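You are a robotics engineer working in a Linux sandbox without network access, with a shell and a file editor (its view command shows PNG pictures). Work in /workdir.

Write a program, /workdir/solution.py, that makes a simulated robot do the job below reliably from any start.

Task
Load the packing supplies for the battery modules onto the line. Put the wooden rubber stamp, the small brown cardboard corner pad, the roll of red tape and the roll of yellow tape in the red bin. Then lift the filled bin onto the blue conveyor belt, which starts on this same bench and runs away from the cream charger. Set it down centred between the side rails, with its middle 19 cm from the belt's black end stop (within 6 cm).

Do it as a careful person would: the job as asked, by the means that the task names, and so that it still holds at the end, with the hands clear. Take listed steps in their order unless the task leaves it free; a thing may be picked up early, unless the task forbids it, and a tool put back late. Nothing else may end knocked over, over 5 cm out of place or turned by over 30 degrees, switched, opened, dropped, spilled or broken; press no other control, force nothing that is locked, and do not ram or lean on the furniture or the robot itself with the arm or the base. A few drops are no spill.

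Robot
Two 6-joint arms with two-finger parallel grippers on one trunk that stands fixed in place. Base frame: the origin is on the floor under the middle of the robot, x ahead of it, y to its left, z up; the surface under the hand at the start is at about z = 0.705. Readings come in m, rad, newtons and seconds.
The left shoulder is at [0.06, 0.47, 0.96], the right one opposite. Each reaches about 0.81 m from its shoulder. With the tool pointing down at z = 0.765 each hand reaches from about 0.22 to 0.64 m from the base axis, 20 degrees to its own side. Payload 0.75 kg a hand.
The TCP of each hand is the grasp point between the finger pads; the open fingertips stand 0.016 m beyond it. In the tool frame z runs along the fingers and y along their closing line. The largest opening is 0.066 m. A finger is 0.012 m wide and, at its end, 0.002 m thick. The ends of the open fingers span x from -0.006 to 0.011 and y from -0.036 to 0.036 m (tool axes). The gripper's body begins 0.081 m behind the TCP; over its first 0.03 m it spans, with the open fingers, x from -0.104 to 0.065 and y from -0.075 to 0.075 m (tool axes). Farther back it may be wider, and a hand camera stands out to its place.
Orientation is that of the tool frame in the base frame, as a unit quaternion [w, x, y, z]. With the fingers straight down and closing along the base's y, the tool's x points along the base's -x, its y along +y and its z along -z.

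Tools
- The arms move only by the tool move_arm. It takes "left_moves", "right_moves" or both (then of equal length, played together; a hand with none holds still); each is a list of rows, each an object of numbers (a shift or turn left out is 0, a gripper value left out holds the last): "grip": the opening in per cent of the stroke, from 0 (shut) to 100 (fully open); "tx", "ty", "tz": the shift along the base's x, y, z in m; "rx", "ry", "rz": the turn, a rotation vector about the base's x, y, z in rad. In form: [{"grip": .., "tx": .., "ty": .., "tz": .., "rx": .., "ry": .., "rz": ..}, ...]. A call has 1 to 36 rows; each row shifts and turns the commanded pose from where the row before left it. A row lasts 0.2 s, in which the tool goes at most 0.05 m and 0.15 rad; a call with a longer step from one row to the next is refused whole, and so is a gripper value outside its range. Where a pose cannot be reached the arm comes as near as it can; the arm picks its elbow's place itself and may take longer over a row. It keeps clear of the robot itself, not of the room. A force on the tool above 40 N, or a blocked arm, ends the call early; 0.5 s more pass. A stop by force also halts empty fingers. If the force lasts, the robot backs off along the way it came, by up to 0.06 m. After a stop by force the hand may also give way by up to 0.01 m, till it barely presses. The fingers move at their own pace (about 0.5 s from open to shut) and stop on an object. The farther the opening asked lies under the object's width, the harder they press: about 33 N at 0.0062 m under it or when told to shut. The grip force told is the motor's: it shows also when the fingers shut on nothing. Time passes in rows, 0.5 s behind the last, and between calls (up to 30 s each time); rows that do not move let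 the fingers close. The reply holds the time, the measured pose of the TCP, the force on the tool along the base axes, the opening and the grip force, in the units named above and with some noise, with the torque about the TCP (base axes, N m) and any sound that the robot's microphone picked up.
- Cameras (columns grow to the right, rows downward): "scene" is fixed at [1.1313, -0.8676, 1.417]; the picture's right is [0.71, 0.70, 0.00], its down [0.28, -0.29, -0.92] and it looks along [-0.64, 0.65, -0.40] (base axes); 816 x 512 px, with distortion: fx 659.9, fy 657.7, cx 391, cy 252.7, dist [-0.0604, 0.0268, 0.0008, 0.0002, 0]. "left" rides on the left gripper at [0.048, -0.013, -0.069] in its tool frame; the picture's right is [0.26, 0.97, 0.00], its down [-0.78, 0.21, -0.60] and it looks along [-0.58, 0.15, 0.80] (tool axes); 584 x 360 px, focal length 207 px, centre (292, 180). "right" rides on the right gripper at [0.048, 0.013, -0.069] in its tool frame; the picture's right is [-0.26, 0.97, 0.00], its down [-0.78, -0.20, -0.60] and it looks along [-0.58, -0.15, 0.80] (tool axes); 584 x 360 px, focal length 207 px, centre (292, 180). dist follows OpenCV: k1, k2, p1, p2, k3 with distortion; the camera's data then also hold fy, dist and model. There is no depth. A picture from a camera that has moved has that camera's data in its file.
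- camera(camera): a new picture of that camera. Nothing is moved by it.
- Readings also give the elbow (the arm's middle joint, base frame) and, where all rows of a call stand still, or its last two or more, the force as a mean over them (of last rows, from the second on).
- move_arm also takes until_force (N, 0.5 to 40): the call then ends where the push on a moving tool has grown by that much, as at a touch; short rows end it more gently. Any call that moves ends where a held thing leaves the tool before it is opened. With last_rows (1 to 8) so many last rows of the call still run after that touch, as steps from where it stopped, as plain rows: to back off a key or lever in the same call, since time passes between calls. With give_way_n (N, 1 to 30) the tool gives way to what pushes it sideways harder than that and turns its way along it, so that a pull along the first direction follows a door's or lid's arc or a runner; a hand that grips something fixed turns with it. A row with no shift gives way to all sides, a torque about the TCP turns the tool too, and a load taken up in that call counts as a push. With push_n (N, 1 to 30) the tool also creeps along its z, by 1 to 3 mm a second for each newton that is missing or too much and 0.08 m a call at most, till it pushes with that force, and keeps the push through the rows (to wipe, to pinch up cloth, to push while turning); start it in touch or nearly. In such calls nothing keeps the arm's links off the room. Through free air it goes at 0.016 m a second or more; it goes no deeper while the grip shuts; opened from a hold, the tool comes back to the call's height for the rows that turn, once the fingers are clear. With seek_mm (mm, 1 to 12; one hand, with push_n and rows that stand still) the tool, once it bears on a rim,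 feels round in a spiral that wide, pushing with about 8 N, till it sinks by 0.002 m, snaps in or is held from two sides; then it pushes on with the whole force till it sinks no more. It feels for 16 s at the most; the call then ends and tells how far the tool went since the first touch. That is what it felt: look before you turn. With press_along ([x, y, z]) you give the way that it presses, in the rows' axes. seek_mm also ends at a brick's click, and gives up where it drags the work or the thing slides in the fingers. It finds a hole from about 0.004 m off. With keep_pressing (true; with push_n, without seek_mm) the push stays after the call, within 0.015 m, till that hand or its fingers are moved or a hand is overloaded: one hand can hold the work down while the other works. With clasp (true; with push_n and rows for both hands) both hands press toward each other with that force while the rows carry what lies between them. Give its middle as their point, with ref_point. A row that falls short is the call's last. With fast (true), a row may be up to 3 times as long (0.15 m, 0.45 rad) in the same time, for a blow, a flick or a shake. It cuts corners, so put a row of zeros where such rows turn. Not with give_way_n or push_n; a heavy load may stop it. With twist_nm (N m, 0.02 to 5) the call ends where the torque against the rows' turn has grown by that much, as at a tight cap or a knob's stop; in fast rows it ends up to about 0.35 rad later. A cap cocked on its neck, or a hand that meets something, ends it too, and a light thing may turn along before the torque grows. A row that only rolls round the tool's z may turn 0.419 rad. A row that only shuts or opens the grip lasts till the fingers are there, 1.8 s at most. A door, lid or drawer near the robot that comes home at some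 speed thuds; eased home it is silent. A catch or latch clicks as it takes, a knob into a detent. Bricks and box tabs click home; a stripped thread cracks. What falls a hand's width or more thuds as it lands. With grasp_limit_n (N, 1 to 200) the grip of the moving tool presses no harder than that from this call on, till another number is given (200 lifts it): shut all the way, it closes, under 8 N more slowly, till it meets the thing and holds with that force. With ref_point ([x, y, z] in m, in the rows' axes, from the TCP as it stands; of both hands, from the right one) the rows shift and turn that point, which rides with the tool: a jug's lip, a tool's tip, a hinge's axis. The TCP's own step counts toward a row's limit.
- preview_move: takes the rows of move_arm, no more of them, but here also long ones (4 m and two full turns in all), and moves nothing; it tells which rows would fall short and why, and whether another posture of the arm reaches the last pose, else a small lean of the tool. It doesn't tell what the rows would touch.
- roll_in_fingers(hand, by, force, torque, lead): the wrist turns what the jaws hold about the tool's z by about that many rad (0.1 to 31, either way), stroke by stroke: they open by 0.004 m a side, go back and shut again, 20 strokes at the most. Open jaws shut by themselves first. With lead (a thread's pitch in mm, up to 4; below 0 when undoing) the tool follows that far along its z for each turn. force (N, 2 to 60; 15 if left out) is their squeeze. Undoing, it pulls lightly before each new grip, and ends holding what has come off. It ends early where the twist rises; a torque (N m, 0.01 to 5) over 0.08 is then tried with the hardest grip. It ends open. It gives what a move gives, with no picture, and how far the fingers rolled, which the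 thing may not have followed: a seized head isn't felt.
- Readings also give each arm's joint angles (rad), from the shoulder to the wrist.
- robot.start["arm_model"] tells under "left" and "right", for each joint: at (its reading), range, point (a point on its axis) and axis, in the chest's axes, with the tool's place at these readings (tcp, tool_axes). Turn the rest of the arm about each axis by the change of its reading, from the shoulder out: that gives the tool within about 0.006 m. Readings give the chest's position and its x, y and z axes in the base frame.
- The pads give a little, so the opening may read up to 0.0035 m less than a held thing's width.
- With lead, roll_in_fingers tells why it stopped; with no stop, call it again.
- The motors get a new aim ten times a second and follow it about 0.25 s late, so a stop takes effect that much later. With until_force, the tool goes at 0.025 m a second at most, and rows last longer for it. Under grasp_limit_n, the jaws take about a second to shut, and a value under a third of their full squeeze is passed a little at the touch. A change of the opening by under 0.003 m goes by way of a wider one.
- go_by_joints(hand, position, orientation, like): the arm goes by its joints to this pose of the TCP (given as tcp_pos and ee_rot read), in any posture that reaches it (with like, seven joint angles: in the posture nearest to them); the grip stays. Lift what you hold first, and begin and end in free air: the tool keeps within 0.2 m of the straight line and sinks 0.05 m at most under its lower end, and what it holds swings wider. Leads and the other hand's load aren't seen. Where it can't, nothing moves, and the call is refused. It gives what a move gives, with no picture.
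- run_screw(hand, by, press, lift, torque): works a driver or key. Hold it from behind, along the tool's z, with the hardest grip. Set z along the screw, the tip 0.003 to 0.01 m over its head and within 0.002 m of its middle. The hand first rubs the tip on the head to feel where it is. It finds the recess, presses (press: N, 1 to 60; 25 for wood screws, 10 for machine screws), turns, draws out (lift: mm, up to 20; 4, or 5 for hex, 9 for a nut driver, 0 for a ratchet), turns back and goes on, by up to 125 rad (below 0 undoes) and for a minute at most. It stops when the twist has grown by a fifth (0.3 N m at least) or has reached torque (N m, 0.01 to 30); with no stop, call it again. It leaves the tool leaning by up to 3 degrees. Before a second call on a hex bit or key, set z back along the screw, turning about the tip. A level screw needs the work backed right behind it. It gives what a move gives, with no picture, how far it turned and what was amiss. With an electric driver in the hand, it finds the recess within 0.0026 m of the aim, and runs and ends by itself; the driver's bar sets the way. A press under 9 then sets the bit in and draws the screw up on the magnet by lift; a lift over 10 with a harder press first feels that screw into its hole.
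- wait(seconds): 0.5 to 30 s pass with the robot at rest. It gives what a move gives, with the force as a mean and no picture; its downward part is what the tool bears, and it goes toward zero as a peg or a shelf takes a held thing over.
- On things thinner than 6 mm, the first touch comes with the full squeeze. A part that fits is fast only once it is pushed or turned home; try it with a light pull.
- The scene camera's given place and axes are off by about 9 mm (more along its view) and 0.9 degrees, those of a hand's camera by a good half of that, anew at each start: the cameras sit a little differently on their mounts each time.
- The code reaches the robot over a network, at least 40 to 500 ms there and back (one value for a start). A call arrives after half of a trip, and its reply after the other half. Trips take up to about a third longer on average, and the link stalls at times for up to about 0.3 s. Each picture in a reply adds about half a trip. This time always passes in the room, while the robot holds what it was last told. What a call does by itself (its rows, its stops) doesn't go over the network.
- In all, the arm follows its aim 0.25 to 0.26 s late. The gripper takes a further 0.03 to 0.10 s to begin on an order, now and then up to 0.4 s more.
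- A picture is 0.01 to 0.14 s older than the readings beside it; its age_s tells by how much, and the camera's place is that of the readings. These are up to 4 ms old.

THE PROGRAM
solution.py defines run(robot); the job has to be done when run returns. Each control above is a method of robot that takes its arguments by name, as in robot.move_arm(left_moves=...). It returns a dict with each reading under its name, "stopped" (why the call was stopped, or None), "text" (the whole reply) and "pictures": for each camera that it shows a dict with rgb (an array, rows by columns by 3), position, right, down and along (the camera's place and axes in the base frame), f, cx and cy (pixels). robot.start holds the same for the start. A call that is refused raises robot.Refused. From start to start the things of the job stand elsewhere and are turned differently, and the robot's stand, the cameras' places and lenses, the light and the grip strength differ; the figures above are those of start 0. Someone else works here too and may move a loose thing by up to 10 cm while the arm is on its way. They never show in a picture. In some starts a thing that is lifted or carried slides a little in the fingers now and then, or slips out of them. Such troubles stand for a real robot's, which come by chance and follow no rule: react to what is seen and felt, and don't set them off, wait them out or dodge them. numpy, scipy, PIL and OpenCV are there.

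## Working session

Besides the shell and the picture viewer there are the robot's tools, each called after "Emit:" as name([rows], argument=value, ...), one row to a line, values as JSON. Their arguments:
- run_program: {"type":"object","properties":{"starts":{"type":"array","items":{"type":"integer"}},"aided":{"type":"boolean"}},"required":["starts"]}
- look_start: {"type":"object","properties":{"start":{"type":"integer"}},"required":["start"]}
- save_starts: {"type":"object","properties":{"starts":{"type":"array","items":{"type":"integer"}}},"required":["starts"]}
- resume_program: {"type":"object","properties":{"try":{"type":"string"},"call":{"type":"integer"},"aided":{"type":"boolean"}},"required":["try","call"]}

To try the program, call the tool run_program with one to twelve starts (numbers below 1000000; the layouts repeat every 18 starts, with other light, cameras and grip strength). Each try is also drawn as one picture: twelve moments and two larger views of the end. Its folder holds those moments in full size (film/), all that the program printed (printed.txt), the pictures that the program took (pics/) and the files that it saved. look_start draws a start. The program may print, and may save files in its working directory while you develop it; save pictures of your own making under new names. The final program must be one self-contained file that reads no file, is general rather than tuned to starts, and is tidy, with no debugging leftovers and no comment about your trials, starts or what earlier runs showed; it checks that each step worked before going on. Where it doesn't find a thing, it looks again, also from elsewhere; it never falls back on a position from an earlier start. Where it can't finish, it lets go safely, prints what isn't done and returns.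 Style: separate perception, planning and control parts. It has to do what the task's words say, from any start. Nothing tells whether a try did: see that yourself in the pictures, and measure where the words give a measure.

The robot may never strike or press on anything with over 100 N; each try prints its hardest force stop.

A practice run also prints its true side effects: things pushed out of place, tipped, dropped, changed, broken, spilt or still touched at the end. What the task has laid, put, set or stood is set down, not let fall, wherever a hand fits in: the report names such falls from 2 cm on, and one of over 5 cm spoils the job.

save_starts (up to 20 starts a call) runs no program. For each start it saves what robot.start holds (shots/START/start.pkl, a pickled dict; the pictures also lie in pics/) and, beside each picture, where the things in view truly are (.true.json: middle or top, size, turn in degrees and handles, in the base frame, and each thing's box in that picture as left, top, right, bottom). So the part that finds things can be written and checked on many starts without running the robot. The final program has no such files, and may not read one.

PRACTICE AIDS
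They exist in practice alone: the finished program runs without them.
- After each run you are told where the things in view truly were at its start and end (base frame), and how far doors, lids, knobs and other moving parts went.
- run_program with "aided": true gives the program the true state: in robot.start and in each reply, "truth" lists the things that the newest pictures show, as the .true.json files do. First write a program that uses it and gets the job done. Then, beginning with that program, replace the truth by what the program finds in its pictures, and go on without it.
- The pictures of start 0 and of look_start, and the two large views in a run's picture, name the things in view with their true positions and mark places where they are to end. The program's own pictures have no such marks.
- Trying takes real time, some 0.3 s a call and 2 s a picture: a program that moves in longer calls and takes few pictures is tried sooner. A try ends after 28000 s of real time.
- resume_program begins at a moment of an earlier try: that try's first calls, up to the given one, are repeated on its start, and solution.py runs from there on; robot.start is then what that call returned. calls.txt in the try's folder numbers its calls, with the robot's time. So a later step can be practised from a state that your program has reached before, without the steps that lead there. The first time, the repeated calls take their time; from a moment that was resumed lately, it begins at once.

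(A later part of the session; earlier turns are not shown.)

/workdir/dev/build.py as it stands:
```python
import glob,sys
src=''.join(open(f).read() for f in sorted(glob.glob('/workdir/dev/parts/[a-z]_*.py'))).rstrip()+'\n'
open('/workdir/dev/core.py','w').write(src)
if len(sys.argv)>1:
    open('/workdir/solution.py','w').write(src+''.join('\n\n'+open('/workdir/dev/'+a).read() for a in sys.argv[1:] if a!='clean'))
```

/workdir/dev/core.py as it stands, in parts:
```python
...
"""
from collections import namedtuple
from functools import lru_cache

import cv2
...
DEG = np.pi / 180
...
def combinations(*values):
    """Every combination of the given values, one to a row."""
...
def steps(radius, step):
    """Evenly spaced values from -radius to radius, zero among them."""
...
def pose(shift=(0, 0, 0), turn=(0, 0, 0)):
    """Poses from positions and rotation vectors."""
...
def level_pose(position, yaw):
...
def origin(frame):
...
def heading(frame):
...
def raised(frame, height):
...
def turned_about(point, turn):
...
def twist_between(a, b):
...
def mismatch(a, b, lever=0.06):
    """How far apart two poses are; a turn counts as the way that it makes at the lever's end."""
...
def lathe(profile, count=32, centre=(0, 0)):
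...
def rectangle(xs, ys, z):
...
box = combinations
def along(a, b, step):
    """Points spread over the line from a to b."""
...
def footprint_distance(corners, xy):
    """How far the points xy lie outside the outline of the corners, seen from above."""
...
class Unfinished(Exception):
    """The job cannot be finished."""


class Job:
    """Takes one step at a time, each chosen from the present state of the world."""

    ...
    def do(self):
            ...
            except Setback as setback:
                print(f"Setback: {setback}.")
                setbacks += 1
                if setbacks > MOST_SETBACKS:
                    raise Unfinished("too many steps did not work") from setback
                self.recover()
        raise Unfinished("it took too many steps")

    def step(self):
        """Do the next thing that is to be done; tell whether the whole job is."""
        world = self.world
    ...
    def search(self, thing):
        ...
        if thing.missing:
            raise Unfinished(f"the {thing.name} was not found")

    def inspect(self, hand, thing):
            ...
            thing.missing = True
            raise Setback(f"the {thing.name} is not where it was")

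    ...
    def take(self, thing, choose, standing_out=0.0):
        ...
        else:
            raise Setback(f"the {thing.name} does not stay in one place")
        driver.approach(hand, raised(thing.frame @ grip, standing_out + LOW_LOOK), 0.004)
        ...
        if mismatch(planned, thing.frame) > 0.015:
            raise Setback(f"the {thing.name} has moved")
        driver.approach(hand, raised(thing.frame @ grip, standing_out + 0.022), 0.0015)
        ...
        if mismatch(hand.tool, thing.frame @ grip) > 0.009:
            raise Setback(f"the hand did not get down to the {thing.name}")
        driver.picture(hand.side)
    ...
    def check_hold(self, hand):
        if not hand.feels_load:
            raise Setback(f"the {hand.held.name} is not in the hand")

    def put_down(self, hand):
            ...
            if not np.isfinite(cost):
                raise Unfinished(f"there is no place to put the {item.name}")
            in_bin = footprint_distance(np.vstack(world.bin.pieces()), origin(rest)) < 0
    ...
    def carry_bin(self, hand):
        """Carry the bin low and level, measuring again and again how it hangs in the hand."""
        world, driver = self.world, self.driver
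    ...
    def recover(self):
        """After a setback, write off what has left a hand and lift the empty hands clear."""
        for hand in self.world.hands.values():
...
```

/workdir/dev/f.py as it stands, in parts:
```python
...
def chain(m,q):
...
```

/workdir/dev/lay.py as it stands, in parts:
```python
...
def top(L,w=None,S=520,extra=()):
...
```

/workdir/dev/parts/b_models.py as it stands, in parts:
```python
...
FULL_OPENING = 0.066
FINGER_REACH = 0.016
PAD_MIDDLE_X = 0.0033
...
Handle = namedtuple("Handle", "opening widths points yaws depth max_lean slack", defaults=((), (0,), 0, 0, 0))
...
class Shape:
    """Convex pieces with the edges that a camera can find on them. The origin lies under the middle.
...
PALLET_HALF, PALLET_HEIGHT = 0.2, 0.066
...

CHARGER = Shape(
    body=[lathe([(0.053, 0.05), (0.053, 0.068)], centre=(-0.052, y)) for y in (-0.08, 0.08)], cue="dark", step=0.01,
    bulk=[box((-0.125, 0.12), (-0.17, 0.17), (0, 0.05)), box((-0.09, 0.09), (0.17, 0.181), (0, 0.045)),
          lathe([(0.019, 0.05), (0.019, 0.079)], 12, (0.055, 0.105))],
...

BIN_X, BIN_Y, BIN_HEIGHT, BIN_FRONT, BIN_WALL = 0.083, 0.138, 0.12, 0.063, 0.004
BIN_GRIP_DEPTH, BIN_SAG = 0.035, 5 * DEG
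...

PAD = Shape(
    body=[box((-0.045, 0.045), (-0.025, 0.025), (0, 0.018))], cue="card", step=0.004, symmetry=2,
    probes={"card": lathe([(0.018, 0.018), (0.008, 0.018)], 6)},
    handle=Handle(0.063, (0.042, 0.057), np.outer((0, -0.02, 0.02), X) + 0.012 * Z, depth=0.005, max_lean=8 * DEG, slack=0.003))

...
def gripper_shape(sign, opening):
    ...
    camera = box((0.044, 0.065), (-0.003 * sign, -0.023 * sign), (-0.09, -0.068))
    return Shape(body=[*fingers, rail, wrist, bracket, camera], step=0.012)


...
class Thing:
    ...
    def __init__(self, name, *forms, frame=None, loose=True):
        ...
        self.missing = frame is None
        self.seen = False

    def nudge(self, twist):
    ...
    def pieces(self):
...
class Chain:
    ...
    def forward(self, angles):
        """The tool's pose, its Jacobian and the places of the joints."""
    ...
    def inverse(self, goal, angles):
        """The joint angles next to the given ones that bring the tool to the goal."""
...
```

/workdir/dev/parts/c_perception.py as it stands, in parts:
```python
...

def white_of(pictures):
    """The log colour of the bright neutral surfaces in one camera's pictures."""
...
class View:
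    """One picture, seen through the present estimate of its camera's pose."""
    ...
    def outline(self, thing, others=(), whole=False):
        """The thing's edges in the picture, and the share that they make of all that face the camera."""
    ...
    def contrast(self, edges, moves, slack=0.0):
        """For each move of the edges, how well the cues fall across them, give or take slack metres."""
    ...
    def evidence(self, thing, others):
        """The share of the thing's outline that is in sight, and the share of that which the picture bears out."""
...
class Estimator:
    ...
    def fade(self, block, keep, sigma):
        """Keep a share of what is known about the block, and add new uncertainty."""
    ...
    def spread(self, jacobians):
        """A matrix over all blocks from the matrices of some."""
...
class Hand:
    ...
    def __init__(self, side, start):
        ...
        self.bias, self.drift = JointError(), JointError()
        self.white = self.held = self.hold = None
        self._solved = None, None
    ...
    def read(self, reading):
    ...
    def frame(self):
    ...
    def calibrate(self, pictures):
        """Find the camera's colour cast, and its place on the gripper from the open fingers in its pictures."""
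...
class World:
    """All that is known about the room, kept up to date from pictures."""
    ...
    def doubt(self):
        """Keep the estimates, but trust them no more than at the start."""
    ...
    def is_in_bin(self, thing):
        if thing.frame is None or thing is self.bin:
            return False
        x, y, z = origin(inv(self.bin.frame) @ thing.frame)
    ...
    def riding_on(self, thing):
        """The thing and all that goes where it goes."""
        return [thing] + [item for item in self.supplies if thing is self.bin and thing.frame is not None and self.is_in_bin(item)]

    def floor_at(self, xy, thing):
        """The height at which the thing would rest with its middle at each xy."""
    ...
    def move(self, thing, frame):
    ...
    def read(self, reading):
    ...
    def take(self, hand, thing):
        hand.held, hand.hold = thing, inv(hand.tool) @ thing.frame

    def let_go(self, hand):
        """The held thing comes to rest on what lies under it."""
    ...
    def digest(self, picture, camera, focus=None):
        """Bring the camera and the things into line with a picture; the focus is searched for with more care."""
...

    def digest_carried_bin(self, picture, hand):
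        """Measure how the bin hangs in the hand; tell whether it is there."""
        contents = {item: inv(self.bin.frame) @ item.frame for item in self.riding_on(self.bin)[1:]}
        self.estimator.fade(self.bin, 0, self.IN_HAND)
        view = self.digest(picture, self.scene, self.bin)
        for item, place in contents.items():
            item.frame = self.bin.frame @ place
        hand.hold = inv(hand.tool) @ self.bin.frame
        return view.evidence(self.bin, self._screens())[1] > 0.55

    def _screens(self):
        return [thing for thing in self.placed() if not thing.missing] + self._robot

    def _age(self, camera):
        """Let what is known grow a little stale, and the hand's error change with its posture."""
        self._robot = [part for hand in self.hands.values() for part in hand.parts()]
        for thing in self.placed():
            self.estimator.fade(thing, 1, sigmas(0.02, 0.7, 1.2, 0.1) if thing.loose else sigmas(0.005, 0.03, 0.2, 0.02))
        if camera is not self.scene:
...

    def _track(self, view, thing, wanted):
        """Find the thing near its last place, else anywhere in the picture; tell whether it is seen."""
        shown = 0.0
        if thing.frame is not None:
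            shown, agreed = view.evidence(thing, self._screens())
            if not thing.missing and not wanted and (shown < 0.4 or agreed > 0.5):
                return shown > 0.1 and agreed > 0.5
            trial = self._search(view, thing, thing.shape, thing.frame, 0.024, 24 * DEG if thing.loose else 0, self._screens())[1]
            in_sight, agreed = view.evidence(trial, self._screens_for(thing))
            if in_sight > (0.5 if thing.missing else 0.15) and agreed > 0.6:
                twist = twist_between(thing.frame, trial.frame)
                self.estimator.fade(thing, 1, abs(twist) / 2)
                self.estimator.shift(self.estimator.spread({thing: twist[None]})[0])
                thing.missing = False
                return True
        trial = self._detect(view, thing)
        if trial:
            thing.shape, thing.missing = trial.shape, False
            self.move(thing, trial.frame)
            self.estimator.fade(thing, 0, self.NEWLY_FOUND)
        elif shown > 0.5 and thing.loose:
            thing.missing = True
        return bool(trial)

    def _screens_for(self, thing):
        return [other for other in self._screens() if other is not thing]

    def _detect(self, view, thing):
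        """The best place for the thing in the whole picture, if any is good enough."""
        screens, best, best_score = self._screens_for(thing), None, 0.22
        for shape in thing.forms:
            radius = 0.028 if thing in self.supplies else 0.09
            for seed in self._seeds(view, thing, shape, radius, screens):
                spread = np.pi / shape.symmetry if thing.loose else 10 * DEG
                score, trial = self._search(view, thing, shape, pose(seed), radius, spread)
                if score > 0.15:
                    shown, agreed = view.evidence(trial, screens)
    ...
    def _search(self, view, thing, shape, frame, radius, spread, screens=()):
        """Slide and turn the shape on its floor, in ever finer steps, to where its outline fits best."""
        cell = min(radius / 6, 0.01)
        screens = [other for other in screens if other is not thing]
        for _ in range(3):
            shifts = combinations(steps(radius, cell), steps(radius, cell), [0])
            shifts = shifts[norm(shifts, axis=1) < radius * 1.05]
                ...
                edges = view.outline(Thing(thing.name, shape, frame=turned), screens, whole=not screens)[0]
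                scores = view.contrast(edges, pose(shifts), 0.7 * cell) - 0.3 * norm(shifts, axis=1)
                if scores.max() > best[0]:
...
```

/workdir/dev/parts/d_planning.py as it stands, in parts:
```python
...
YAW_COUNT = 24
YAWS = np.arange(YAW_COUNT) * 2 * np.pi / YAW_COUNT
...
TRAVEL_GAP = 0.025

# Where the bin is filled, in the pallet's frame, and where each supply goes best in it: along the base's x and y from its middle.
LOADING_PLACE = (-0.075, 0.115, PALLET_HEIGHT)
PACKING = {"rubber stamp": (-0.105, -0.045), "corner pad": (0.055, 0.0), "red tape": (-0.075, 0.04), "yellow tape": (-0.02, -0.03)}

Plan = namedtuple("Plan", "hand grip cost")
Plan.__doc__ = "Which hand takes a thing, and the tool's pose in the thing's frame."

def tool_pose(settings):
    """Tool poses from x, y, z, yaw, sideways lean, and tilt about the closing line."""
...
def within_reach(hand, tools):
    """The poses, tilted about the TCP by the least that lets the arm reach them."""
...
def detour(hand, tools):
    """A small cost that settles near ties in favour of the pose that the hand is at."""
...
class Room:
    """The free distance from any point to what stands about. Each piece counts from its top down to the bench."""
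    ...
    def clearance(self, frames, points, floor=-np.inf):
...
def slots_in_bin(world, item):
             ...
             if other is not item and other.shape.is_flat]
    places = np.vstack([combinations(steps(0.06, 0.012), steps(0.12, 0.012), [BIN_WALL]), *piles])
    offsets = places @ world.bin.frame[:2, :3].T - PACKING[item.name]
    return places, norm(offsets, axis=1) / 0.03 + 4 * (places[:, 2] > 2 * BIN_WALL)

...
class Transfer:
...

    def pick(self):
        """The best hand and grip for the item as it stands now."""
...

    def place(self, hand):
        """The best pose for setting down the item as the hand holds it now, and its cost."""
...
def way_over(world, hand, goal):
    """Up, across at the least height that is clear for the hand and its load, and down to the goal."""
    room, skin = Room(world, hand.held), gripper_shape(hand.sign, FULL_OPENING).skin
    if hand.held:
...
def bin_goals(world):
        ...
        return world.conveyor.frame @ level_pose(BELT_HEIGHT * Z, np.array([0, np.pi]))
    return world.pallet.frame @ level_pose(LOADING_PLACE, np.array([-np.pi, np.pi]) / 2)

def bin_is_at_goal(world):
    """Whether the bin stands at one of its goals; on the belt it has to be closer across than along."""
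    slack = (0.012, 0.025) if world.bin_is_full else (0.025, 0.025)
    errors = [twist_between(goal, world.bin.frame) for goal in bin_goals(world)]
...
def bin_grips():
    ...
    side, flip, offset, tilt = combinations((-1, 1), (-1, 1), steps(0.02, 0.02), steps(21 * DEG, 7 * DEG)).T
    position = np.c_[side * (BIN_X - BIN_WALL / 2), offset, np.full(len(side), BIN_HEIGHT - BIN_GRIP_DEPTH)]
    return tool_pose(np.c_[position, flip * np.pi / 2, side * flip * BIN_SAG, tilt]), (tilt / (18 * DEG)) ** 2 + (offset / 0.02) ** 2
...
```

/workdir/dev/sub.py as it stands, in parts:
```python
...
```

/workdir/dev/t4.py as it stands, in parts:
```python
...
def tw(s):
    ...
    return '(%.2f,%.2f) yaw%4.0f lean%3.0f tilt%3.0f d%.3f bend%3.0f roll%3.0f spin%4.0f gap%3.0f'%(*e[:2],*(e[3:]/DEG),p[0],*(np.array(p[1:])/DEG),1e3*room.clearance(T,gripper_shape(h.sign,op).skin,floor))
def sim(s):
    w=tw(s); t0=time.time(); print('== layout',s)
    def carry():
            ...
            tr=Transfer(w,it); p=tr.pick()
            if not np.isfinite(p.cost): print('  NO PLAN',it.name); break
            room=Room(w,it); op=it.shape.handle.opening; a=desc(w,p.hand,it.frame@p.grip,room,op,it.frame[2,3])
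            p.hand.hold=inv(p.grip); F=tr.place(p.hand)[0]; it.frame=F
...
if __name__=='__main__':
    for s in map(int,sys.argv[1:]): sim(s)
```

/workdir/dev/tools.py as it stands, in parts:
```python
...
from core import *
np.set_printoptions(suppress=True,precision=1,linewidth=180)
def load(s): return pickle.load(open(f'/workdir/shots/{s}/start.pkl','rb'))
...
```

```bash
cd /workdir/dev; export OMP_NUM_THREADS=1; cp -r parts parts_v1; python - <<'EOF'
from sub import sub
# ---- models
sub('m','''box((-0.09, 0.09), (0.17, 0.181), (0, 0.045))''','''box((-0.09, 0.09), (0.17, 0.176), (0, 0.045))''')
sub('m','''CHARGER = Shape(''','''# The bench ends this far along x from the charger's middle.
BENCH_EDGE_X = -0.29
CHARGER = Shape(''')
old=open('parts/b_models.py').read(); a=old.index('BIN_X, BIN_Y, BIN_HEIGHT'); b=old.index('PAD = Shape(')
sub('m',old[a:b],'''# The bin is low at its front. Its other walls carry a lip, so they are wider at the top.
BIN_X, BIN_Y, BIN_HEIGHT, BIN_FRONT, BIN_FLOOR = 0.078, 0.133, 0.12, 0.063, 0.004
BIN_WALL_X, BIN_GRIP_DEPTH, BIN_SAG = 0.0795, 0.035, 5 * DEG
BIN_SIDE = np.vstack([rectangle((BIN_X, 0.083), (-0.137, 0.137), 0), rectangle((BIN_X, 0.085), (-0.137, 0.139), BIN_HEIGHT)])
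BIN = Shape(
    body=[BIN_SIDE, BIN_SIDE * (-1, 1, 1),
          np.vstack([rectangle((-0.083, 0.083), (BIN_Y, 0.137), 0), rectangle((-0.085, 0.085), (BIN_Y, 0.139), BIN_HEIGHT)]),
          box((-0.083, 0.083), (-0.137, -BIN_Y), (0, BIN_FRONT)),
          box((-0.083, 0.083), (-0.137, 0.137), (0, BIN_FLOOR))],
    cue="red", step=0.008, probes={"red": lathe([(0.07, 0.01), (0.04, 0.05)], 8)}, handle=Handle(0.05, (0.0012, 0.012)))

''')
sub('m','''np.outer((0, -0.02, 0.02), X) + 0.012 * Z''','''np.outer(steps(0.03, 0.015), X) + 0.012 * Z''')
sub('m','''    return Shape(body=[*fingers, rail, wrist, bracket, camera], step=0.012)
''','''    shape = Shape(body=[*fingers, rail, wrist, bracket, camera], step=0.012)
    backs = [along(finger[corner], finger[corner + 4], 0.004) for finger in fingers[:2] for corner in (2, 3)]
    shape.skin = np.vstack([shape.skin, *backs])
    return shape
''')
sub('m','''        self.seen = False
''','''        self.seen = self.wedged = False
        self.refuted = []

    def refute(self):
        """Note that a close look did not find the thing where it was thought to be."""
        self.missing = True
        self.refuted.append(origin(self.frame))

    def is_ruled_out_at(self, frame):
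        return sum(norm(origin(frame) - place) < 0.015 for place in self.refuted) >= 2
''')
# ---- perception
sub('p','''        self.white = self.held = self.hold = None''','''        self.white = self.held = self.hold = self.taken_from = None''')
sub('p','''        hand.held, hand.hold = thing, inv(hand.tool) @ thing.frame''','''        hand.held, hand.hold, hand.taken_from = thing, inv(hand.tool) @ thing.frame, thing.frame''')
sub('p','''        if thing.frame is None or thing is self.bin:
            return False''','''        if thing.frame is None or self.bin.frame is None or thing is self.bin:
            return False''')
sub('p','''        return [thing] + [item for item in self.supplies if thing is self.bin and thing.frame is not None and self.is_in_bin(item)]''','''        return [thing] + [item for item in self.supplies if thing is self.bin and self.is_in_bin(item)]''')
old=open('parts/c_perception.py').read(); a=old.index('    def digest_carried_bin'); b=old.index('    def _screens(self)')
sub('p',old[a:b],'''    def digest_carried_bin(self, picture, hand):
        """Measure how the bin hangs in the hand. Its wall stays between the fingers; a poor fit changes nothing."""
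        before = {thing: inv(self.bin.frame) @ thing.frame for thing in self.riding_on(self.bin)}
        self._age(self.scene)
        edges = View(picture, self.scene).outline(self.bin, self._screens())[0]
        slips = combinations(steps(30 * DEG, 3 * DEG), steps(9 * DEG, 3 * DEG), steps(0.02, 0.01))
        moves = raised(turned_about(origin(hand.tool), slips[:, :2] @ self.bin.frame[:3, :2].T), slips[:, 2])
        scores = View(picture, self.scene).contrast(edges, moves, 0.005) - norm(slips * (0.5, 0.8, 5), axis=1)
        self.bin.frame = moves[scores.argmax()] @ self.bin.frame
        self.estimator.fade(self.bin, 0, self.IN_HAND)
        if self.digest(picture, self.scene, self.bin).evidence(self.bin, self._screens())[1] > 0.55:
            hold = inv(hand.tool) @ self.bin.frame
            across = origin(inv(hold))[0]
            hand.hold = hold @ pose((across - np.copysign(BIN_WALL_X, across)) * X)
        for thing, place in before.items():
            thing.frame = hand.tool @ hand.hold @ place

''')
old=open('parts/c_perception.py').read(); a=old.index('    def _track('); b=old.index('    def _screens_for')
sub('p',old[a:b],'''    def _track(self, view, thing, wanted):
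        """Find the thing near its last place, else anywhere in the picture; tell whether it is seen.

        What has been seen in the bin is looked for only there, and is not missed: shade and other things may hide it.
        """
        shown, packed = 0.0, self.is_in_bin(thing) and not thing.missing
        if thing.frame is not None:
            shown, agreed = view.evidence(thing, self._screens())
            if not thing.missing and not wanted and (shown < 0.4 or agreed > 0.5):
                return shown > 0.1 and agreed > 0.5
            trial = self._search(view, thing, thing.shape, thing.frame, 0.024, 24 * DEG if thing.loose else 0, self._screens())[1]
            in_sight, agreed = view.evidence(trial, self._screens_for(thing))
            if in_sight > (0.5 if thing.missing else 0.15) and agreed > 0.6 and not thing.is_ruled_out_at(trial.frame):
                twist, last = twist_between(thing.frame, trial.frame), thing.frame
                self.move(thing, trial.frame)
                thing.frame, thing.missing = last, False
                self.estimator.fade(thing, 1, abs(twist) / 2)
                self.estimator.shift(self.estimator.spread({thing: twist[None]})[0])
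                return True
        trial = self._detect(view, thing)
        if trial and (self.is_in_bin(trial) or not packed):
            thing.shape, thing.missing = trial.shape, False
            self.move(thing, trial.frame)
            self.estimator.fade(thing, 0, self.NEWLY_FOUND)
            return True
        thing.missing |= shown > 0.5 and thing.loose and not packed
        return False

''')
sub('p','''        screens, best, best_score = self._screens_for(thing), None, 0.22
''','''        screens, best, best_score = self._screens_for(thing), None, 0.22
        yaw = 0.0 if thing.frame is None else heading(thing.frame)
''')
sub('p','''self._search(view, thing, shape, pose(seed), radius, spread)
                if score > 0.15:''','''self._search(view, thing, shape, level_pose(seed, yaw), radius, spread)
                if score > 0.15 and not thing.is_ruled_out_at(trial.frame):''')
sub('p','''        """Slide and turn the shape on its floor, in ever finer steps, to where its outline fits best."""
        cell = min(radius / 6, 0.01)''','''        """Slide and turn the shape on its floor, in ever finer steps, to where its outline fits best.

        Of yaws that fit alike, the one that a known thing last had wins.
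        """
        cell, loyalty = min(radius / 6, 0.01), 0.04 * (thing.frame is not None)''')
sub('p','''0.7 * cell) - 0.3 * norm(shifts, axis=1)''','''0.7 * cell) - 0.3 * norm(shifts, axis=1) - loyalty * abs(yaw)''')
# ---- planning
sub('l','''# Where the bin is filled, in the pallet's frame, and where each supply goes best in it: along the base's x and y from its middle.
LOADING_PLACE = (-0.075, 0.115, PALLET_HEIGHT)
''','''# Where each supply goes best in the bin: along the base's x and y from its middle.
''')
sub('l','''Plan = namedtuple("Plan", "hand grip cost")
Plan.__doc__ = "Which hand takes a thing, and the tool's pose in the thing's frame."''','''Plan = namedtuple("Plan", "hand grip cost shift", defaults=(None,))
Plan.__doc__ = "Which hand takes a thing, the tool's pose in the thing's frame, the cost, and how far the thing is slid if it is."''')
sub('l','''[BIN_WALL]), *piles])
    offsets = places @ world.bin.frame[:2, :3].T - PACKING[item.name]
    return places, norm(offsets, axis=1) / 0.03 + 4 * (places[:, 2] > 2 * BIN_WALL)''','''[BIN_FLOOR]), *piles])
    offsets = places @ world.bin.frame[:2, :3].T
    unwelcome = norm(offsets - PACKING[item.name], axis=1) / 0.03 + 6 * (places[:, 2] > 2 * BIN_FLOOR)
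    for other in world.supplies:
        if other is not item and not world.is_in_bin(other):
            overlap = item.shape.radius + other.shape.radius - norm(offsets - PACKING[other.name], axis=1)
            unwelcome += np.maximum(overlap, 0) / 0.02
    return places, unwelcome''')
old=open('parts/d_planning.py').read(); a=old.index('    def pick(self)'); b=old.index('    def place(self')
sub('l',old[a:b],'''    def _taking_costs(self, hand, room, frames):
        """All grips on the item, and the cost of each with the item at each of the frames."""
        shape = self.item.shape
        grips = (level_pose((0, 0, 0), YAWS[::YAW_COUNT // shape.symmetry])[:, None] @ self.grips).reshape(-1, 4, 4)
        return grips, handling(hand, room, frames, grips, shape.handle.opening) + np.tile(self.grip_costs[hand], shape.symmetry)

    def pick(self):
        """The best hand and grip for the item as it stands now."""
        room, plans = Room(self.world, self.item), []
        for hand in self.grip_costs:
            grips, costs = self._taking_costs(hand, room, self.item.frame)
            costs += detour(hand, self.item.frame @ grips)
            plans.append(Plan(hand, grips[costs.argmin()], costs.min()))
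        return min(plans, key=lambda plan: plan.cost)

    def slide(self):
        """The best way of sliding the item, under the shut fingertips, to where the fingers fit round it."""
        world, item, room = self.world, self.item, Room(self.world, self.item)
        shifts = combinations(steps(0.24, 0.02), steps(0.08, 0.01), [0])
        ways = pose(np.linspace(0, shifts, 17, axis=1)) @ item.frame
        gaps = room.clearance(ways, item.shape.skin, item.frame[2, 3])
        usable = ((gaps >= np.minimum(gaps[:, :1], 0.003)) & (abs(world.floor_at(origin(ways)[..., :2], item) - item.frame[2, 3]) < 0.008)).all(1)
        usable &= (norm(shifts, axis=1) > 0.015) & (ways[:, -1, 0, 3] - item.shape.radius > world.charger.frame[0, 3] + BENCH_EDGE_X)
        shifts, ways = shifts[usable], ways[usable]
        gains = np.min([self._taking_costs(hand, room, ways[:, -1])[1].min(1) for hand in self.grip_costs], axis=0)
        settings = combinations([0], [0], [item.shape.height], YAWS, [0], steps(30 * DEG, 10 * DEG))
        presses, plans = tool_pose(settings) @ pose((-PAD_MIDDLE_X, 0, -FINGER_REACH)), [Plan(None, None, np.inf)]
        for best in np.argsort(gains + norm(shifts, axis=1) / 0.05)[:20]:
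            for hand in self.grip_costs:
                costs = handling(hand, room, ways[best], presses, 0.0).max(0) + (settings[:, 5] / (20 * DEG)) ** 2
                costs += gains[best] + norm(shifts[best]) / 0.05 + detour(hand, item.frame @ presses)
                plans.append(Plan(hand, presses[costs.argmin()], costs.min(), shifts[best]))
        return min(plans, key=lambda plan: plan.cost)

''')
sub('l','''    room, skin = Room(world, hand.held), gripper_shape''','''    room, skin = Room(world, *world.riding_on(hand.held)), gripper_shape''')
sub('l','''    return world.pallet.frame @ level_pose(LOADING_PLACE, np.array([-np.pi, np.pi]) / 2)''','''    toward_robot = np.clip(world.pallet.frame[0, 3] - LOADING_X, 0.075, 0.135)
    return world.pallet.frame @ level_pose((-toward_robot, 0.115, PALLET_HEIGHT), np.array([-np.pi, np.pi]) / 2)''')
sub('l','''# Where each supply goes best in the bin: along''','''# How far ahead of the robot the bin is best filled, and where each supply goes best in it: along''')
sub('l','''PACKING = {''','''LOADING_X = 0.49
PACKING = {''')
sub('l','''(0.012, 0.025) if''','''(0.015, 0.025) if''')
sub('l','''side * (BIN_X - BIN_WALL / 2)''','''side * BIN_WALL_X''')
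EOF
cat > parts/e_control.py <<'EOF'

# ======================================================================================
# Control
# ======================================================================================

class Setback(Exception):
    """A step did not work. The job goes on from what is seen and felt then."""


class Driver:
    """Brings the grippers to true poses in spite of the joints' friction, and feeds readings and pictures to the world."""
    ROW_KEYS = "rx", "ry", "rz", "tx", "ty", "tz"
    SLIDING_PUSH = 3.0

    def __init__(self, robot, world):
        self.robot, self.world, self.reading = robot, world, robot.start
        self.senses = {hand: np.ones(6) for hand in world.hands.values()}
        self.halted = set()

    def picture(self, name):
        return self.robot.camera(camera=name)["pictures"][name]

    def look(self, hand, focus=None):
        self.world.digest(self.picture(hand.side), hand, focus)

    def overlook(self, focus=None):
        self.world.digest(self.picture("scene"), self.world.scene, focus)

    def measure_carried_bin(self, hand):
        self.world.digest_carried_bin(self.picture("scene"), hand)

    def play(self, hand, rows, **options):
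        for i in range(0, len(rows), 36):
            try:
                self.reading = self.robot.move_arm(**{hand.side + "_moves": rows[i:i + 36]}, **options)
            except self.robot.Refused as refusal:
                raise Setback(f"a move was refused ({refusal})") from refusal
            self.world.read(self.reading)
            if self.reading["stopped"]:
                self.halted.add(hand)
                raise Setback(f"the {hand.side} arm was {self.reading['stopped']}")

    def grip(self, hand, opening):
        self.play(hand, [{"grip": min(100.0, 100 * opening / FULL_OPENING)}])

    def follow(self, hand, way, **options):
        """Run through the true tool poses, leading each joint by its lag. After a stop the command has no lead."""
        senses, rows = self.senses[hand], []
        angles = farthest = hand.angles + hand.error
        aim = hand.chain.forward(hand.angles)[0] if hand in self.halted else self._aim(hand, angles, hand.tool)
        self.halted.discard(hand)
        for goal in way:
            angles = hand.chain.inverse(goal, angles)
            senses[(angles - farthest) * senses < -0.0008] *= -1
            farthest = np.where((angles - farthest) * senses > 0, angles, farthest)
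            last, aim = aim, self._aim(hand, angles, goal)
            twist = twist_between(last, aim)
            count = 1 + int(max(norm(twist[:3]) / 0.14, norm(twist[3:]) / 0.04))
            rows += [dict(zip(self.ROW_KEYS, (twist / count).tolist()))] * count
        self.play(hand, rows, **options)

    def _aim(self, hand, angles, tool):
        """The command under which the joints, coming the way they last went, rest at these true angles."""
        lever = norm((origin(tool) - hand.chain.shoulder)[:2])
        sag = np.array([0, 0.04 * lever, 0.009, 0, 0, 0])
        friction = 0.9 * np.array([0.003, 0.04 * lever, 0.011, 0.003, 0.005, 0.005])
        return hand.chain.forward(angles - hand.error - sag + friction * self.senses[hand])[0]

    def travel(self, hand, goal):
        self.follow(hand, way_over(self.world, hand, goal))

    def approach(self, hand, goal, tolerance=np.inf):
        """Go slowly and straight to the goal, then correct what is left till it is within the tolerance."""
        goal = within_reach(hand, goal[None])[0]
        self.follow(hand, straight_way(hand, goal, 0.008))
        for _ in range(3):
            if mismatch(hand.tool, goal) > tolerance:
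                self.follow(hand, [goal])

    def descend(self, hand, goal):
        """Come down to a pose at or near touch, without pushing on against anything that is in the way."""
        self.approach(hand, goal)
        if 0.002 < mismatch(hand.tool, goal) < 0.008:
            self.follow(hand, [goal])

    def drag(self, hand, shift):
        """Bear down lightly on what lies under the fingertips, and take it along."""
        way = straight_way(hand, pose(shift) @ hand.tool, 0.008)
        self.follow(hand, [hand.tool] * 4 + list(way), push_n=self.SLIDING_PUSH, press_along=[0, 0, -1])

    def rise(self, hand, height):
        self.follow(hand, straight_way(hand, raised(hand.tool, height), 0.01))

EOF
cat > parts/f_job.py <<'EOF'

# ======================================================================================
# The job
# ======================================================================================

# Tool settings from which each hand's camera overlooks its side of the bench, and at which an idle hand is out of the way.
LOOKOUTS = {"left": [(0.36, 0.16, 1.05, -20 * DEG, 0, 0), (0.5, 0.38, 1.03, -90 * DEG, 0, 0), (0.38, 0.44, 1.03, 0, 0, 0)],
            "right": [(0.33, -0.2, 1.03, 0, 0, 0), (0.42, -0.2, 1.0, 90 * DEG, 0, 0), (0.42, -0.36, 0.98, 90 * DEG, 0, 0),
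                      (0.34, -0.42, 0.98, 0, 0, 0)]}
PARKED = {"left": (0.38, 0.44, 1.03, 0, 0, 0), "right": (0.23, -0.51, 1.0, -60 * DEG, 0, 0)}
MOST_STEPS, MOST_SETBACKS = 90, 20
HIGH_LOOK, LOW_LOOK = 0.09, 0.035


class Unfinished(Exception):
    """The job cannot be finished."""


class Job:
    """Takes one step at a time, each chosen from the present state of the world."""

    def __init__(self, robot):
        self.start = robot.start
        self.world = World(robot.start)
        self.driver = Driver(robot, self.world)
        self.surveyed = False

    def do(self):
        setbacks, troubled = 0, False
        for _ in range(MOST_STEPS):
            try:
                if troubled:
                    self.recover()
                troubled = False
                if self.step():
                    return
            except Setback as setback:
                print(f"Setback: {setback}.")
                setbacks, troubled = setbacks + 1, True
                if setbacks > MOST_SETBACKS:
                    raise Unfinished("too many steps did not work") from setback
        raise Unfinished("it took too many steps")

    def step(self):
        """Do the next thing that is to be done; tell whether the whole job is."""
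        world = self.world
        busy = [hand for hand in world.hands.values() if hand.held]
        lost = [thing for thing in world.things if thing.missing]
        if not self.surveyed:
            self.survey()
        elif busy and busy[0].held is world.bin:
            self.carry_bin(busy[0])
        elif busy:
            self.put_down(busy[0])
        elif lost:
            self.search(lost[0])
        elif not bin_is_at_goal(world):
            self.take(world.bin, lambda: plan_bin_grip(world), BIN_GRIP_DEPTH)
        elif not world.bin_is_full:
            self.fetch()
        else:
            return self.confirm()
        return False

    def recover(self):
        """After a setback, write off what has left a hand and lift the empty hands clear."""
        for hand in self.world.hands.values():
            if hand.held and not hand.feels_load:
                thing = hand.held
                thing.missing = True
                self.release(hand)
                self.driver.look(hand, thing)
            elif not hand.held and origin(hand.tool)[2] < 0.9:
                self.driver.rise(hand, 0.05)

    def give_up(self, reason):
        """Set down what is held, take the hands away and tell what is left to do."""
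        world = self.world
        for _ in range(3):
            with suppress(Setback):
                self.recover()
                for hand in world.hands.values():
                    if hand.held:
                        self.put_back(hand)
                self.clear_way_for(None)
                break
        left = [f"the {item.name} is not in the bin" for item in world.supplies if item.missing or not world.is_in_bin(item)]
        print(f"Not finished, as {reason}: " + ", ".join(left + ["the filled bin is not in its place on the conveyor"]) + ".")

    # ---- Looking

    def survey(self):
        world, driver = self.world, self.driver
        shots = []
        for side, hand in world.hands.items():
            pictures = [self.start["pictures"][side]]
            shots.append((self.start, pictures[0], hand))
            for lookout in LOOKOUTS[side]:
                driver.travel(hand, tool_pose(lookout))
                pictures.append(driver.picture(side))
                shots.append((driver.reading, pictures[-1], hand))
            hand.calibrate(pictures)
        self.clear_way_for(None)
        overview = driver.reading, driver.picture("scene"), world.scene
        for order in ([overview, *shots], [*shots, overview]):
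            world.doubt()
            for reading, picture, camera in order:
                world.read(reading)
                world.digest(picture, camera)
        self.surveyed = True

    def search(self, thing):
        self.driver.overlook(thing)
        for hand, tool in viewpoints(self.world, thing):
            if not thing.missing:
                return
            self.clear_way_for(hand)
            self.driver.travel(hand, tool)
            self.driver.grip(hand, FULL_OPENING)
            self.driver.look(hand, thing)
        if thing.missing:
            raise Unfinished(f"the {thing.name} was not found")

    def inspect(self, hand, thing):
        self.driver.look(hand, thing)
        if not thing.seen:
            thing.refute()
            raise Setback(f"the {thing.name} is not where it was")

    def confirm(self):
        self.clear_way_for(None)
        self.driver.look(self.world.hands["left"], self.world.bin)
        self.driver.overlook(self.world.bin)
        return self.world.bin_is_full and bin_is_at_goal(self.world) and not any(thing.missing for thing in self.world.things)

    # ---- Taking

    def clear_way_for(self, hand):
        for other in self.world.hands.values():
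            parked = tool_pose(PARKED[other.side])
            if other is not hand and mismatch(other.tool, parked) > 0.04:
                self.driver.travel(other, parked)

    def fetch(self):
        """Go for the first supply that can be had. The pad is slid into the open if the fingers do not fit round it."""
        for item in self.world.supplies:
            if not self.world.is_in_bin(item):
                transfer = Transfer(self.world, item)
                fits = np.isfinite(transfer.pick().cost)
                if item.shape is PAD and (item.wedged or not fits) and np.isfinite(transfer.slide().cost):
                    return self.slide(item, transfer.slide)
                if fits:
                    return self.take(item, transfer.pick)
        raise Unfinished("no hand can get at what is left")

    def reach(self, thing, choose, opening, standing_out=0.0):
        """Bring a hand close over the thing as choose() advises, which is asked anew after each look from above."""
        driver, shape, looked = self.driver, thing.shape, None
        for _ in range(5):
            plan = choose()
            if not np.isfinite(plan.cost):
                raise Setback(f"no hand can get at the {thing.name}")
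            hand = plan.hand
            above = within_reach(hand, raised(thing.frame @ plan.grip, standing_out + HIGH_LOOK)[None])[0]
            if hand is looked and mismatch(hand.tool, above) < 0.025:
                break
            self.clear_way_for(hand)
            driver.travel(hand, above)
            driver.grip(hand, opening)
            self.inspect(hand, thing)
            looked = hand
            if thing.shape is not shape:
                raise Setback(f"the {thing.name} lies in another way")
        else:
            raise Setback(f"the {thing.name} does not stay in one place")
        driver.approach(hand, raised(thing.frame @ plan.grip, standing_out + LOW_LOOK), 0.004)
        planned = thing.frame
        self.inspect(hand, thing)
        if mismatch(planned, thing.frame) > 0.015:
            raise Setback(f"the {thing.name} has moved")
        return plan

    def take(self, thing, choose, standing_out=0.0):
        driver = self.driver
        hand, grip, *_ = self.reach(thing, choose, thing.shape.handle.opening, standing_out)
        thing.wedged = True
        driver.approach(hand, raised(thing.frame @ grip, standing_out + 0.022), 0.0015)
        driver.descend(hand, thing.frame @ grip)
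        if mismatch(hand.tool, thing.frame @ grip) > 0.009:
            raise Setback(f"the hand did not get down to the {thing.name}")
        thing.wedged = False
        driver.grip(hand, 0)
        self.world.take(hand, thing)
        self.check_hold(hand)
        thing.refuted.clear()
        driver.rise(hand, 0.02)
        self.check_hold(hand)

    def slide(self, item, choose):
        hand, press, _, shift = self.reach(item, choose, 0.0)
        self.driver.approach(hand, raised(item.frame @ press, 0.005), 0.003)
        item.wedged = False
        self.driver.drag(hand, shift)
        self.world.move(item, pose(shift) @ item.frame)
        self.driver.rise(hand, HIGH_LOOK)
        self.inspect(hand, item)

    def check_hold(self, hand):
        if not hand.feels_load:
            raise Setback(f"the {hand.held.name} is not in the hand")

    # ---- Setting down

    def put_down(self, hand):
        world, driver, item = self.world, self.driver, hand.held
        transfer = Transfer(world, item)
        for attempt in range(5):
            rest, cost = transfer.place(hand)
            if not np.isfinite(cost):
                self.put_back(hand)
                raise Setback(f"there is no place to put the {item.name}")
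            in_bin = footprint_distance(np.vstack(world.bin.pieces()), origin(rest)) < 0
            above = within_reach(hand, raised(rest @ inv(hand.hold), BIN_HEIGHT + TRAVEL_GAP if in_bin else 0.05)[None])[0]
            if attempt and mismatch(hand.tool, above) < 0.02 and not world.bin.missing:
                break
            driver.travel(hand, above)
            self.check_hold(hand)
            driver.overlook(world.bin)
            driver.look(hand)
        else:
            self.put_back(hand)
            raise Setback(f"the place for the {item.name} does not stay put")
        self.set_down(hand, rest)
        self.inspect(hand, item)

    def carry_bin(self, hand):
        """Carry the bin low and level, measuring again and again how it hangs in the hand."""
        world, driver = self.world, self.driver
        driver.measure_carried_bin(hand)
        _, way, cost = plan_carry(world, hand, inv(hand.hold)[None], 0)
        if not np.isfinite(cost):
            self.put_back(hand)
            raise Setback("there is no way for the bin as it is held")
        aloft = way[:np.flatnonzero(way[:, 2, 3] > way[:, 2, 3].max() - 1e-6)[-1] + 1]
        for stretch in np.array_split(aloft, 1 + len(aloft) // 12):
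            driver.follow(hand, stretch @ inv(hand.hold))
            self.check_hold(hand)
            driver.measure_carried_bin(hand)
        driver.look(hand)
        driver.approach(hand, raised(way[-1], 0.02) @ inv(hand.hold), 0.004)
        driver.measure_carried_bin(hand)
        self.set_down(hand, min(bin_goals(world), key=lambda goal: mismatch(goal, way[-1])))
        driver.overlook(world.bin)
        driver.look(hand, world.bin)

    def put_back(self, hand):
        self.driver.travel(hand, raised(hand.taken_from, 0.03) @ inv(hand.hold))
        self.set_down(hand, hand.taken_from)

    def set_down(self, hand, rest):
        """Lower the held thing till it stands, and let go. A stop just short of the place means that it stands already."""
        goal = rest @ inv(hand.hold)
        try:
            self.driver.approach(hand, raised(goal, 0.015), 0.003)
            self.driver.descend(hand, raised(goal, -0.002))
        except Setback:
            if mismatch(hand.tool, goal) > 0.02:
                raise
        self.check_hold(hand)
        self.release(hand)

    def release(self, hand):
        self.driver.grip(hand, hand.held.shape.handle.opening)
        self.world.let_go(hand)
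        self.driver.rise(hand, HIGH_LOOK)


def run(robot):
    job = Job(robot)
    try:
        job.do()
    except Unfinished as reason:
        job.give_up(reason)
EOF
python - <<'EOF'
from sub import sub
sub('g','from collections import namedtuple\n','from collections import namedtuple\nfrom contextlib import suppress\n')
s=open('t4.py').read()
s=s.replace("""            if not np.isfinite(p.cost): print('  NO PLAN',it.name); break
""","""            if not np.isfinite(p.cost) and it.shape is PAD:
                t1=time.time(); q=tr.slide(); print('  SLIDE',q.hand and q.hand.side,q.cost,q.shift,'%.0fs'%(time.time()-t1))
                if q.hand: it.frame=pose(q.shift)@it.frame; p=tr.pick()
            if not np.isfinite(p.cost): print('  NO PLAN',it.name); break
""").replace("def sim(s):\n    w=tw(s);","def sim(s,flip=False):\n    w=tw(s); w.bin.frame=w.bin.frame@level_pose((0,0,0),np.pi*flip);").replace("for s in map(int,sys.argv[1:]): sim(s)","for a in sys.argv[1:]: sim(int(a.rstrip('f')),a[-1]=='f')").replace("np.set_printoptions","np.set_printoptions")
open('t4.py','w').write(s)
EOF
sed -i 's/precision=1/precision=3/' tools.py; python build.py; python t4.py 2 9 15 8 | cut -c1-200
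```

```text
== layout 2
  bin l 2.2 (0.43,0.19) yaw   9 lean -5 tilt  0 d0.457 bend 58 roll  4 spin  42 gap 38 | lift 0.025 gap 21 turn -9 dmax 0.463 [0.08, 0.0, 0.085]
  rubber l  4.3 (0.35,-0.12) yaw -42 lean  0 tilt-40 d0.541 bend 33 roll 32 spin  48 gap 40 -> (0.37,0.12) yaw-120 lean  0 tilt-40 d0.449 bend 60 roll 48 spin-115 gap 13 [-72. -36.   4.]
  corner r 17.6 (0.40,-0.29) yaw -82 lean  8 tilt-30 d0.415 bend 54 roll 37 spin-154 gap -2 -> (0.37,-0.05) yaw 105 lean  8 tilt-30 d0.484 bend 53 roll 39 spin  84 gap 15 
  corner l  1.1 (0.35,-0.02) yaw -75 lean  0 tilt-10 d0.540 bend 57 roll  3 spin -18 gap 15 -> (0.51,0.14) yaw -60 lean  0 tilt-10 d0.524 bend 55 roll  5 spin -28 gap 14 [ 60. -12.   4.]
  red ta r  4.5 (0.32,-0.26) yaw  44 lean  0 tilt  0 d0.337 bend 28 roll  0 spin   5 gap 15 -> (0.37,-0.02) yaw  30 lean  0 tilt  0 d0.546 bend 68 roll  0 spin -26 gap 15 
  red ta l  1.5 (0.33,-0.01) yaw -75 lean  0 tilt  0 d0.551 bend 69 roll  0 spin -14 gap 15 -> (0.40,0.19) yaw  90 lean  0 tilt  0 d0.438 bend 51 roll  0 spin 129 gap 12 [-72.  36.   4.]
  yellow r  5.8 (0.48,-0.14) yaw  45 lean  0 tilt  0 d0.532 bend 65 roll  0 spin   7 gap 15 -> (0.37,-0.03) yaw  45 lean  0 tilt  0 d0.536 bend 66 roll  0 spin  -9 gap 15 
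  yellow l  2.8 (0.37,-0.01) yaw -60 lean  8 tilt-10 d0.538 bend 56 roll  9 spin   3 gap 15 -> (0.46,0.11) yaw-105 lean  8 tilt-10 d0.495 bend 47 roll  8 spin -70 gap  9 [-12. -36.   4.]
  bin l 7.8 (0.45,0.23) yaw   0 lean -5 tilt  0 d0.454 bend 58 roll  5 spin  27 gap 14 | lift 0.040 gap 21 turn 90 dmax 0.535 [0.08, 0.0, 0.085]
  45s
== layout 9
  bin l 4.4 (0.32,0.08) yaw -90 lean  5 tilt -7 d0.449 bend 51 roll  0 spin -34 gap 40 | lift 0.025 gap 21 turn 90 dmax 0.541 [0.08, 0.0, 0.085]
  rubber l  3.1 (0.34,-0.12) yaw -60 lean -0 tilt-30 d0.555 bend 41 roll  4 spin   7 gap 40 -> (0.33,0.13) yaw-135 lean  0 tilt-30 d0.437 bend 61 roll 35 spin-116 gap 12 [-84. -24.   4.]
  corner r  6.9 (0.41,-0.23) yaw 180 lean  0 tilt 10 d0.402 bend 29 roll 12 spin 133 gap 10 -> (0.35,-0.06) yaw -30 lean  0 tilt 10 d0.511 bend 63 roll 11 spin -76 gap 15 
  corner l  1.5 (0.32,-0.04) yaw -30 lean  0 tilt-10 d0.546 bend 60 roll  7 spin  38 gap 15 -> (0.48,0.17) yaw  45 lean  0 tilt-10 d0.511 bend 61 roll 11 spin  90 gap 11 [60. 12.  4.]
  red ta r  4.5 (0.36,-0.23) yaw  45 lean  0 tilt  0 d0.382 bend 34 roll  0 spin   7 gap 15 -> (0.34,-0.02) yaw  30 lean  0 tilt  0 d0.530 bend 64 roll  0 spin -28 gap 15 
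  red ta l  1.4 (0.30,-0.02) yaw -60 lean  0 tilt  0 d0.543 bend 67 roll  0 spin   3 gap 15 -> (0.36,0.19) yaw  90 lean  0 tilt  0 d0.406 bend 47 roll  0 spin 133 gap 12 [-84.  36.   4.]
  yellow r  6.6 (0.42,-0.11) yaw  45 lean  0 tilt  0 d0.506 bend 60 roll  0 spin  -0 gap 15 -> (0.36,-0.04) yaw  60 lean  0 tilt  0 d0.522 bend 63 roll  0 spin   5 gap 15 
  yellow l  3.6 (0.40,-0.05) yaw -60 lean  8 tilt-30 d0.518 bend 30 roll 13 spin   6 gap 15 -> (0.42,0.11) yaw-120 lean  8 tilt-30 d0.473 bend 50 roll 40 spin-114 gap 12 [-12. -36.   4.]
  bin l 8.6 (0.41,0.23) yaw   0 lean -5 tilt -0 d0.428 bend 55 roll  5 spin  29 gap 28 | lift 0.040 gap 16 turn 90 dmax 0.546 [-0.08, 0.0, 0.085]
  51s
== layout 15
  bin l 6.8 (0.57,0.11) yaw   2 lean -5 tilt-21 d0.562 bend 58 roll 12 spin  46 gap 40 | lift 0.025 gap 21 turn -2 dmax 0.566 [0.08, 0.02, 0.085]
  rubber r  8.6 (0.52,-0.13) yaw  15 lean  0 tilt-20 d0.509 bend 46 roll 11 spin -31 gap 40 -> (0.50,-0.04) yaw  30 lean  0 tilt-20 d0.554 bend 53 roll  7 spin -19 gap 40 
  rubber l  4.9 (0.50,-0.04) yaw -60 lean  0 tilt-40 d0.551 bend 30 roll 17 spin -25 gap 10 -> (0.46,0.12) yaw-120 lean  0 tilt-40 d0.523 bend 71 roll 43 spin-110 gap 13 [-72. -36.   4.]
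  SLIDE right 20.612832124609355 [-0.2  0.   0. ] 1s
  corner r 11.9 (0.48,-0.23) yaw -27 lean  8 tilt  0 d0.460 bend 39 roll  7 spin -50 gap 11 -> (0.50,-0.09) yaw -45 lean  8 tilt -0 d0.555 bend 62 roll  1 spin -86 gap 15 
  corner l  6.9 (0.48,-0.07) yaw -45 lean -0 tilt-40 d0.556 bend 26 roll 12 spin  17 gap 15 -> (0.58,0.15) yaw  -0 lean  0 tilt-40 d0.505 bend 32 roll 49 spin  76 gap  4 [72. -0.  4.]
  red ta r 10.5 (0.39,-0.27) yaw  36 lean  0 tilt 20 d0.457 bend 63 roll  2 spin   3 gap 15 -> (0.50,-0.05) yaw 195 lean  0 tilt 20 d0.551 bend 51 roll 14 spin 140 gap 15 
  red ta l  6.6 (0.47,-0.03) yaw -75 lean  8 tilt-20 d0.573 bend 52 roll  2 spin -28 gap 10 -> (0.48,0.19) yaw  90 lean  8 tilt-20 d0.570 bend 91 roll 11 spin 128 gap 13 [-72.  36.   4.]
  yellow r 17.0 (0.62,-0.15) yaw  30 lean  0 tilt-30 d0.541 bend 34 roll  0 spin   1 gap 15 -> (0.51,-0.06) yaw  45 lean  0 tilt-30 d0.512 bend 28 roll  4 spin   6 gap 15 
  yellow l 13.0 (0.52,-0.03) yaw -60 lean 16 tilt-30 d0.567 bend 38 roll 14 spin  -6 gap 10 -> (0.55,0.12) yaw-105 lean 16 tilt-30 d0.532 bend 46 roll 37 spin-104 gap 10 [  0. -36.   4.]
  bin l 7.4 (0.53,0.23) yaw  -0 lean -5 tilt  0 d0.528 bend 69 roll  5 spin  23 gap 30 | lift 0.040 gap 20 turn 90 dmax 0.543 [0.08, 0.0, 0.085]
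  27s
== layout 8
  bin l 2.5 (0.48,0.20) yaw  -6 lean -5 tilt -0 d0.499 bend 64 roll  5 spin  24 gap 40 | lift 0.025 gap 23 turn 6 dmax 0.505 [-0.08, 0.0, 0.085]
  rubber l  2.6 (0.36,-0.08) yaw -50 lean  0 tilt-30 d0.535 bend 38 roll 11 spin  21 gap 40 -> (0.37,0.17) yaw-105 lean  0 tilt-30 d0.395 bend 46 roll 41 spin-102 gap 12 [-84. -36.   4.]
  corner r 15.9 (0.61,-0.17) yaw 165 lean -8 tilt 20 d0.560 bend 44 roll 13 spin 124 gap -2 -> (0.36,-0.02) yaw 135 lean -8 tilt 20 d0.535 bend 66 roll 24 spin  59 gap 15 
  corner l  1.4 (0.36,-0.01) yaw -45 lean  0 tilt-10 d0.533 bend 55 roll  3 spin  15 gap 15 -> (0.51,0.19) yaw -45 lean  0 tilt-10 d0.498 bend 50 roll  3 spin -16 gap 11 [ 60. -12.   4.]
  red ta r  4.3 (0.30,-0.23) yaw  45 lean  0 tilt  0 d0.339 bend 28 roll  0 spin  -1 gap 15 -> (0.33,-0.00) yaw  75 lean  0 tilt  0 d0.545 bend 67 roll  0 spin  15 gap 15 
  red ta l  1.3 (0.33,-0.00) yaw-120 lean  0 tilt  0 d0.546 bend 68 roll  0 spin -60 gap 15 -> (0.40,0.23) yaw  90 lean  0 tilt  0 d0.419 bend 49 roll  0 spin 125 gap 14 [-72.  24.   4.]
  yellow r  6.0 (0.44,-0.08) yaw 105 lean  0 tilt  0 d0.544 bend 67 roll  0 spin  60 gap 15 -> (0.33,-0.00) yaw  75 lean  0 tilt  0 d0.545 bend 67 roll  0 spin  15 gap 15 
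  yellow l  2.9 (0.38,0.00) yaw -60 lean  8 tilt-10 d0.532 bend 55 roll  9 spin   3 gap 15 -> (0.46,0.16) yaw-105 lean  8 tilt-10 d0.469 bend 44 roll 10 spin -77 gap 10 [-12. -36.   4.]
  bin l 7.7 (0.45,0.28) yaw  -0 lean -5 tilt -0 d0.436 bend 57 roll  5 spin  20 gap 14 | lift 0.040 gap 22 turn 90 dmax 0.509 [-0.08, 0.0, 0.085]
  72s
```

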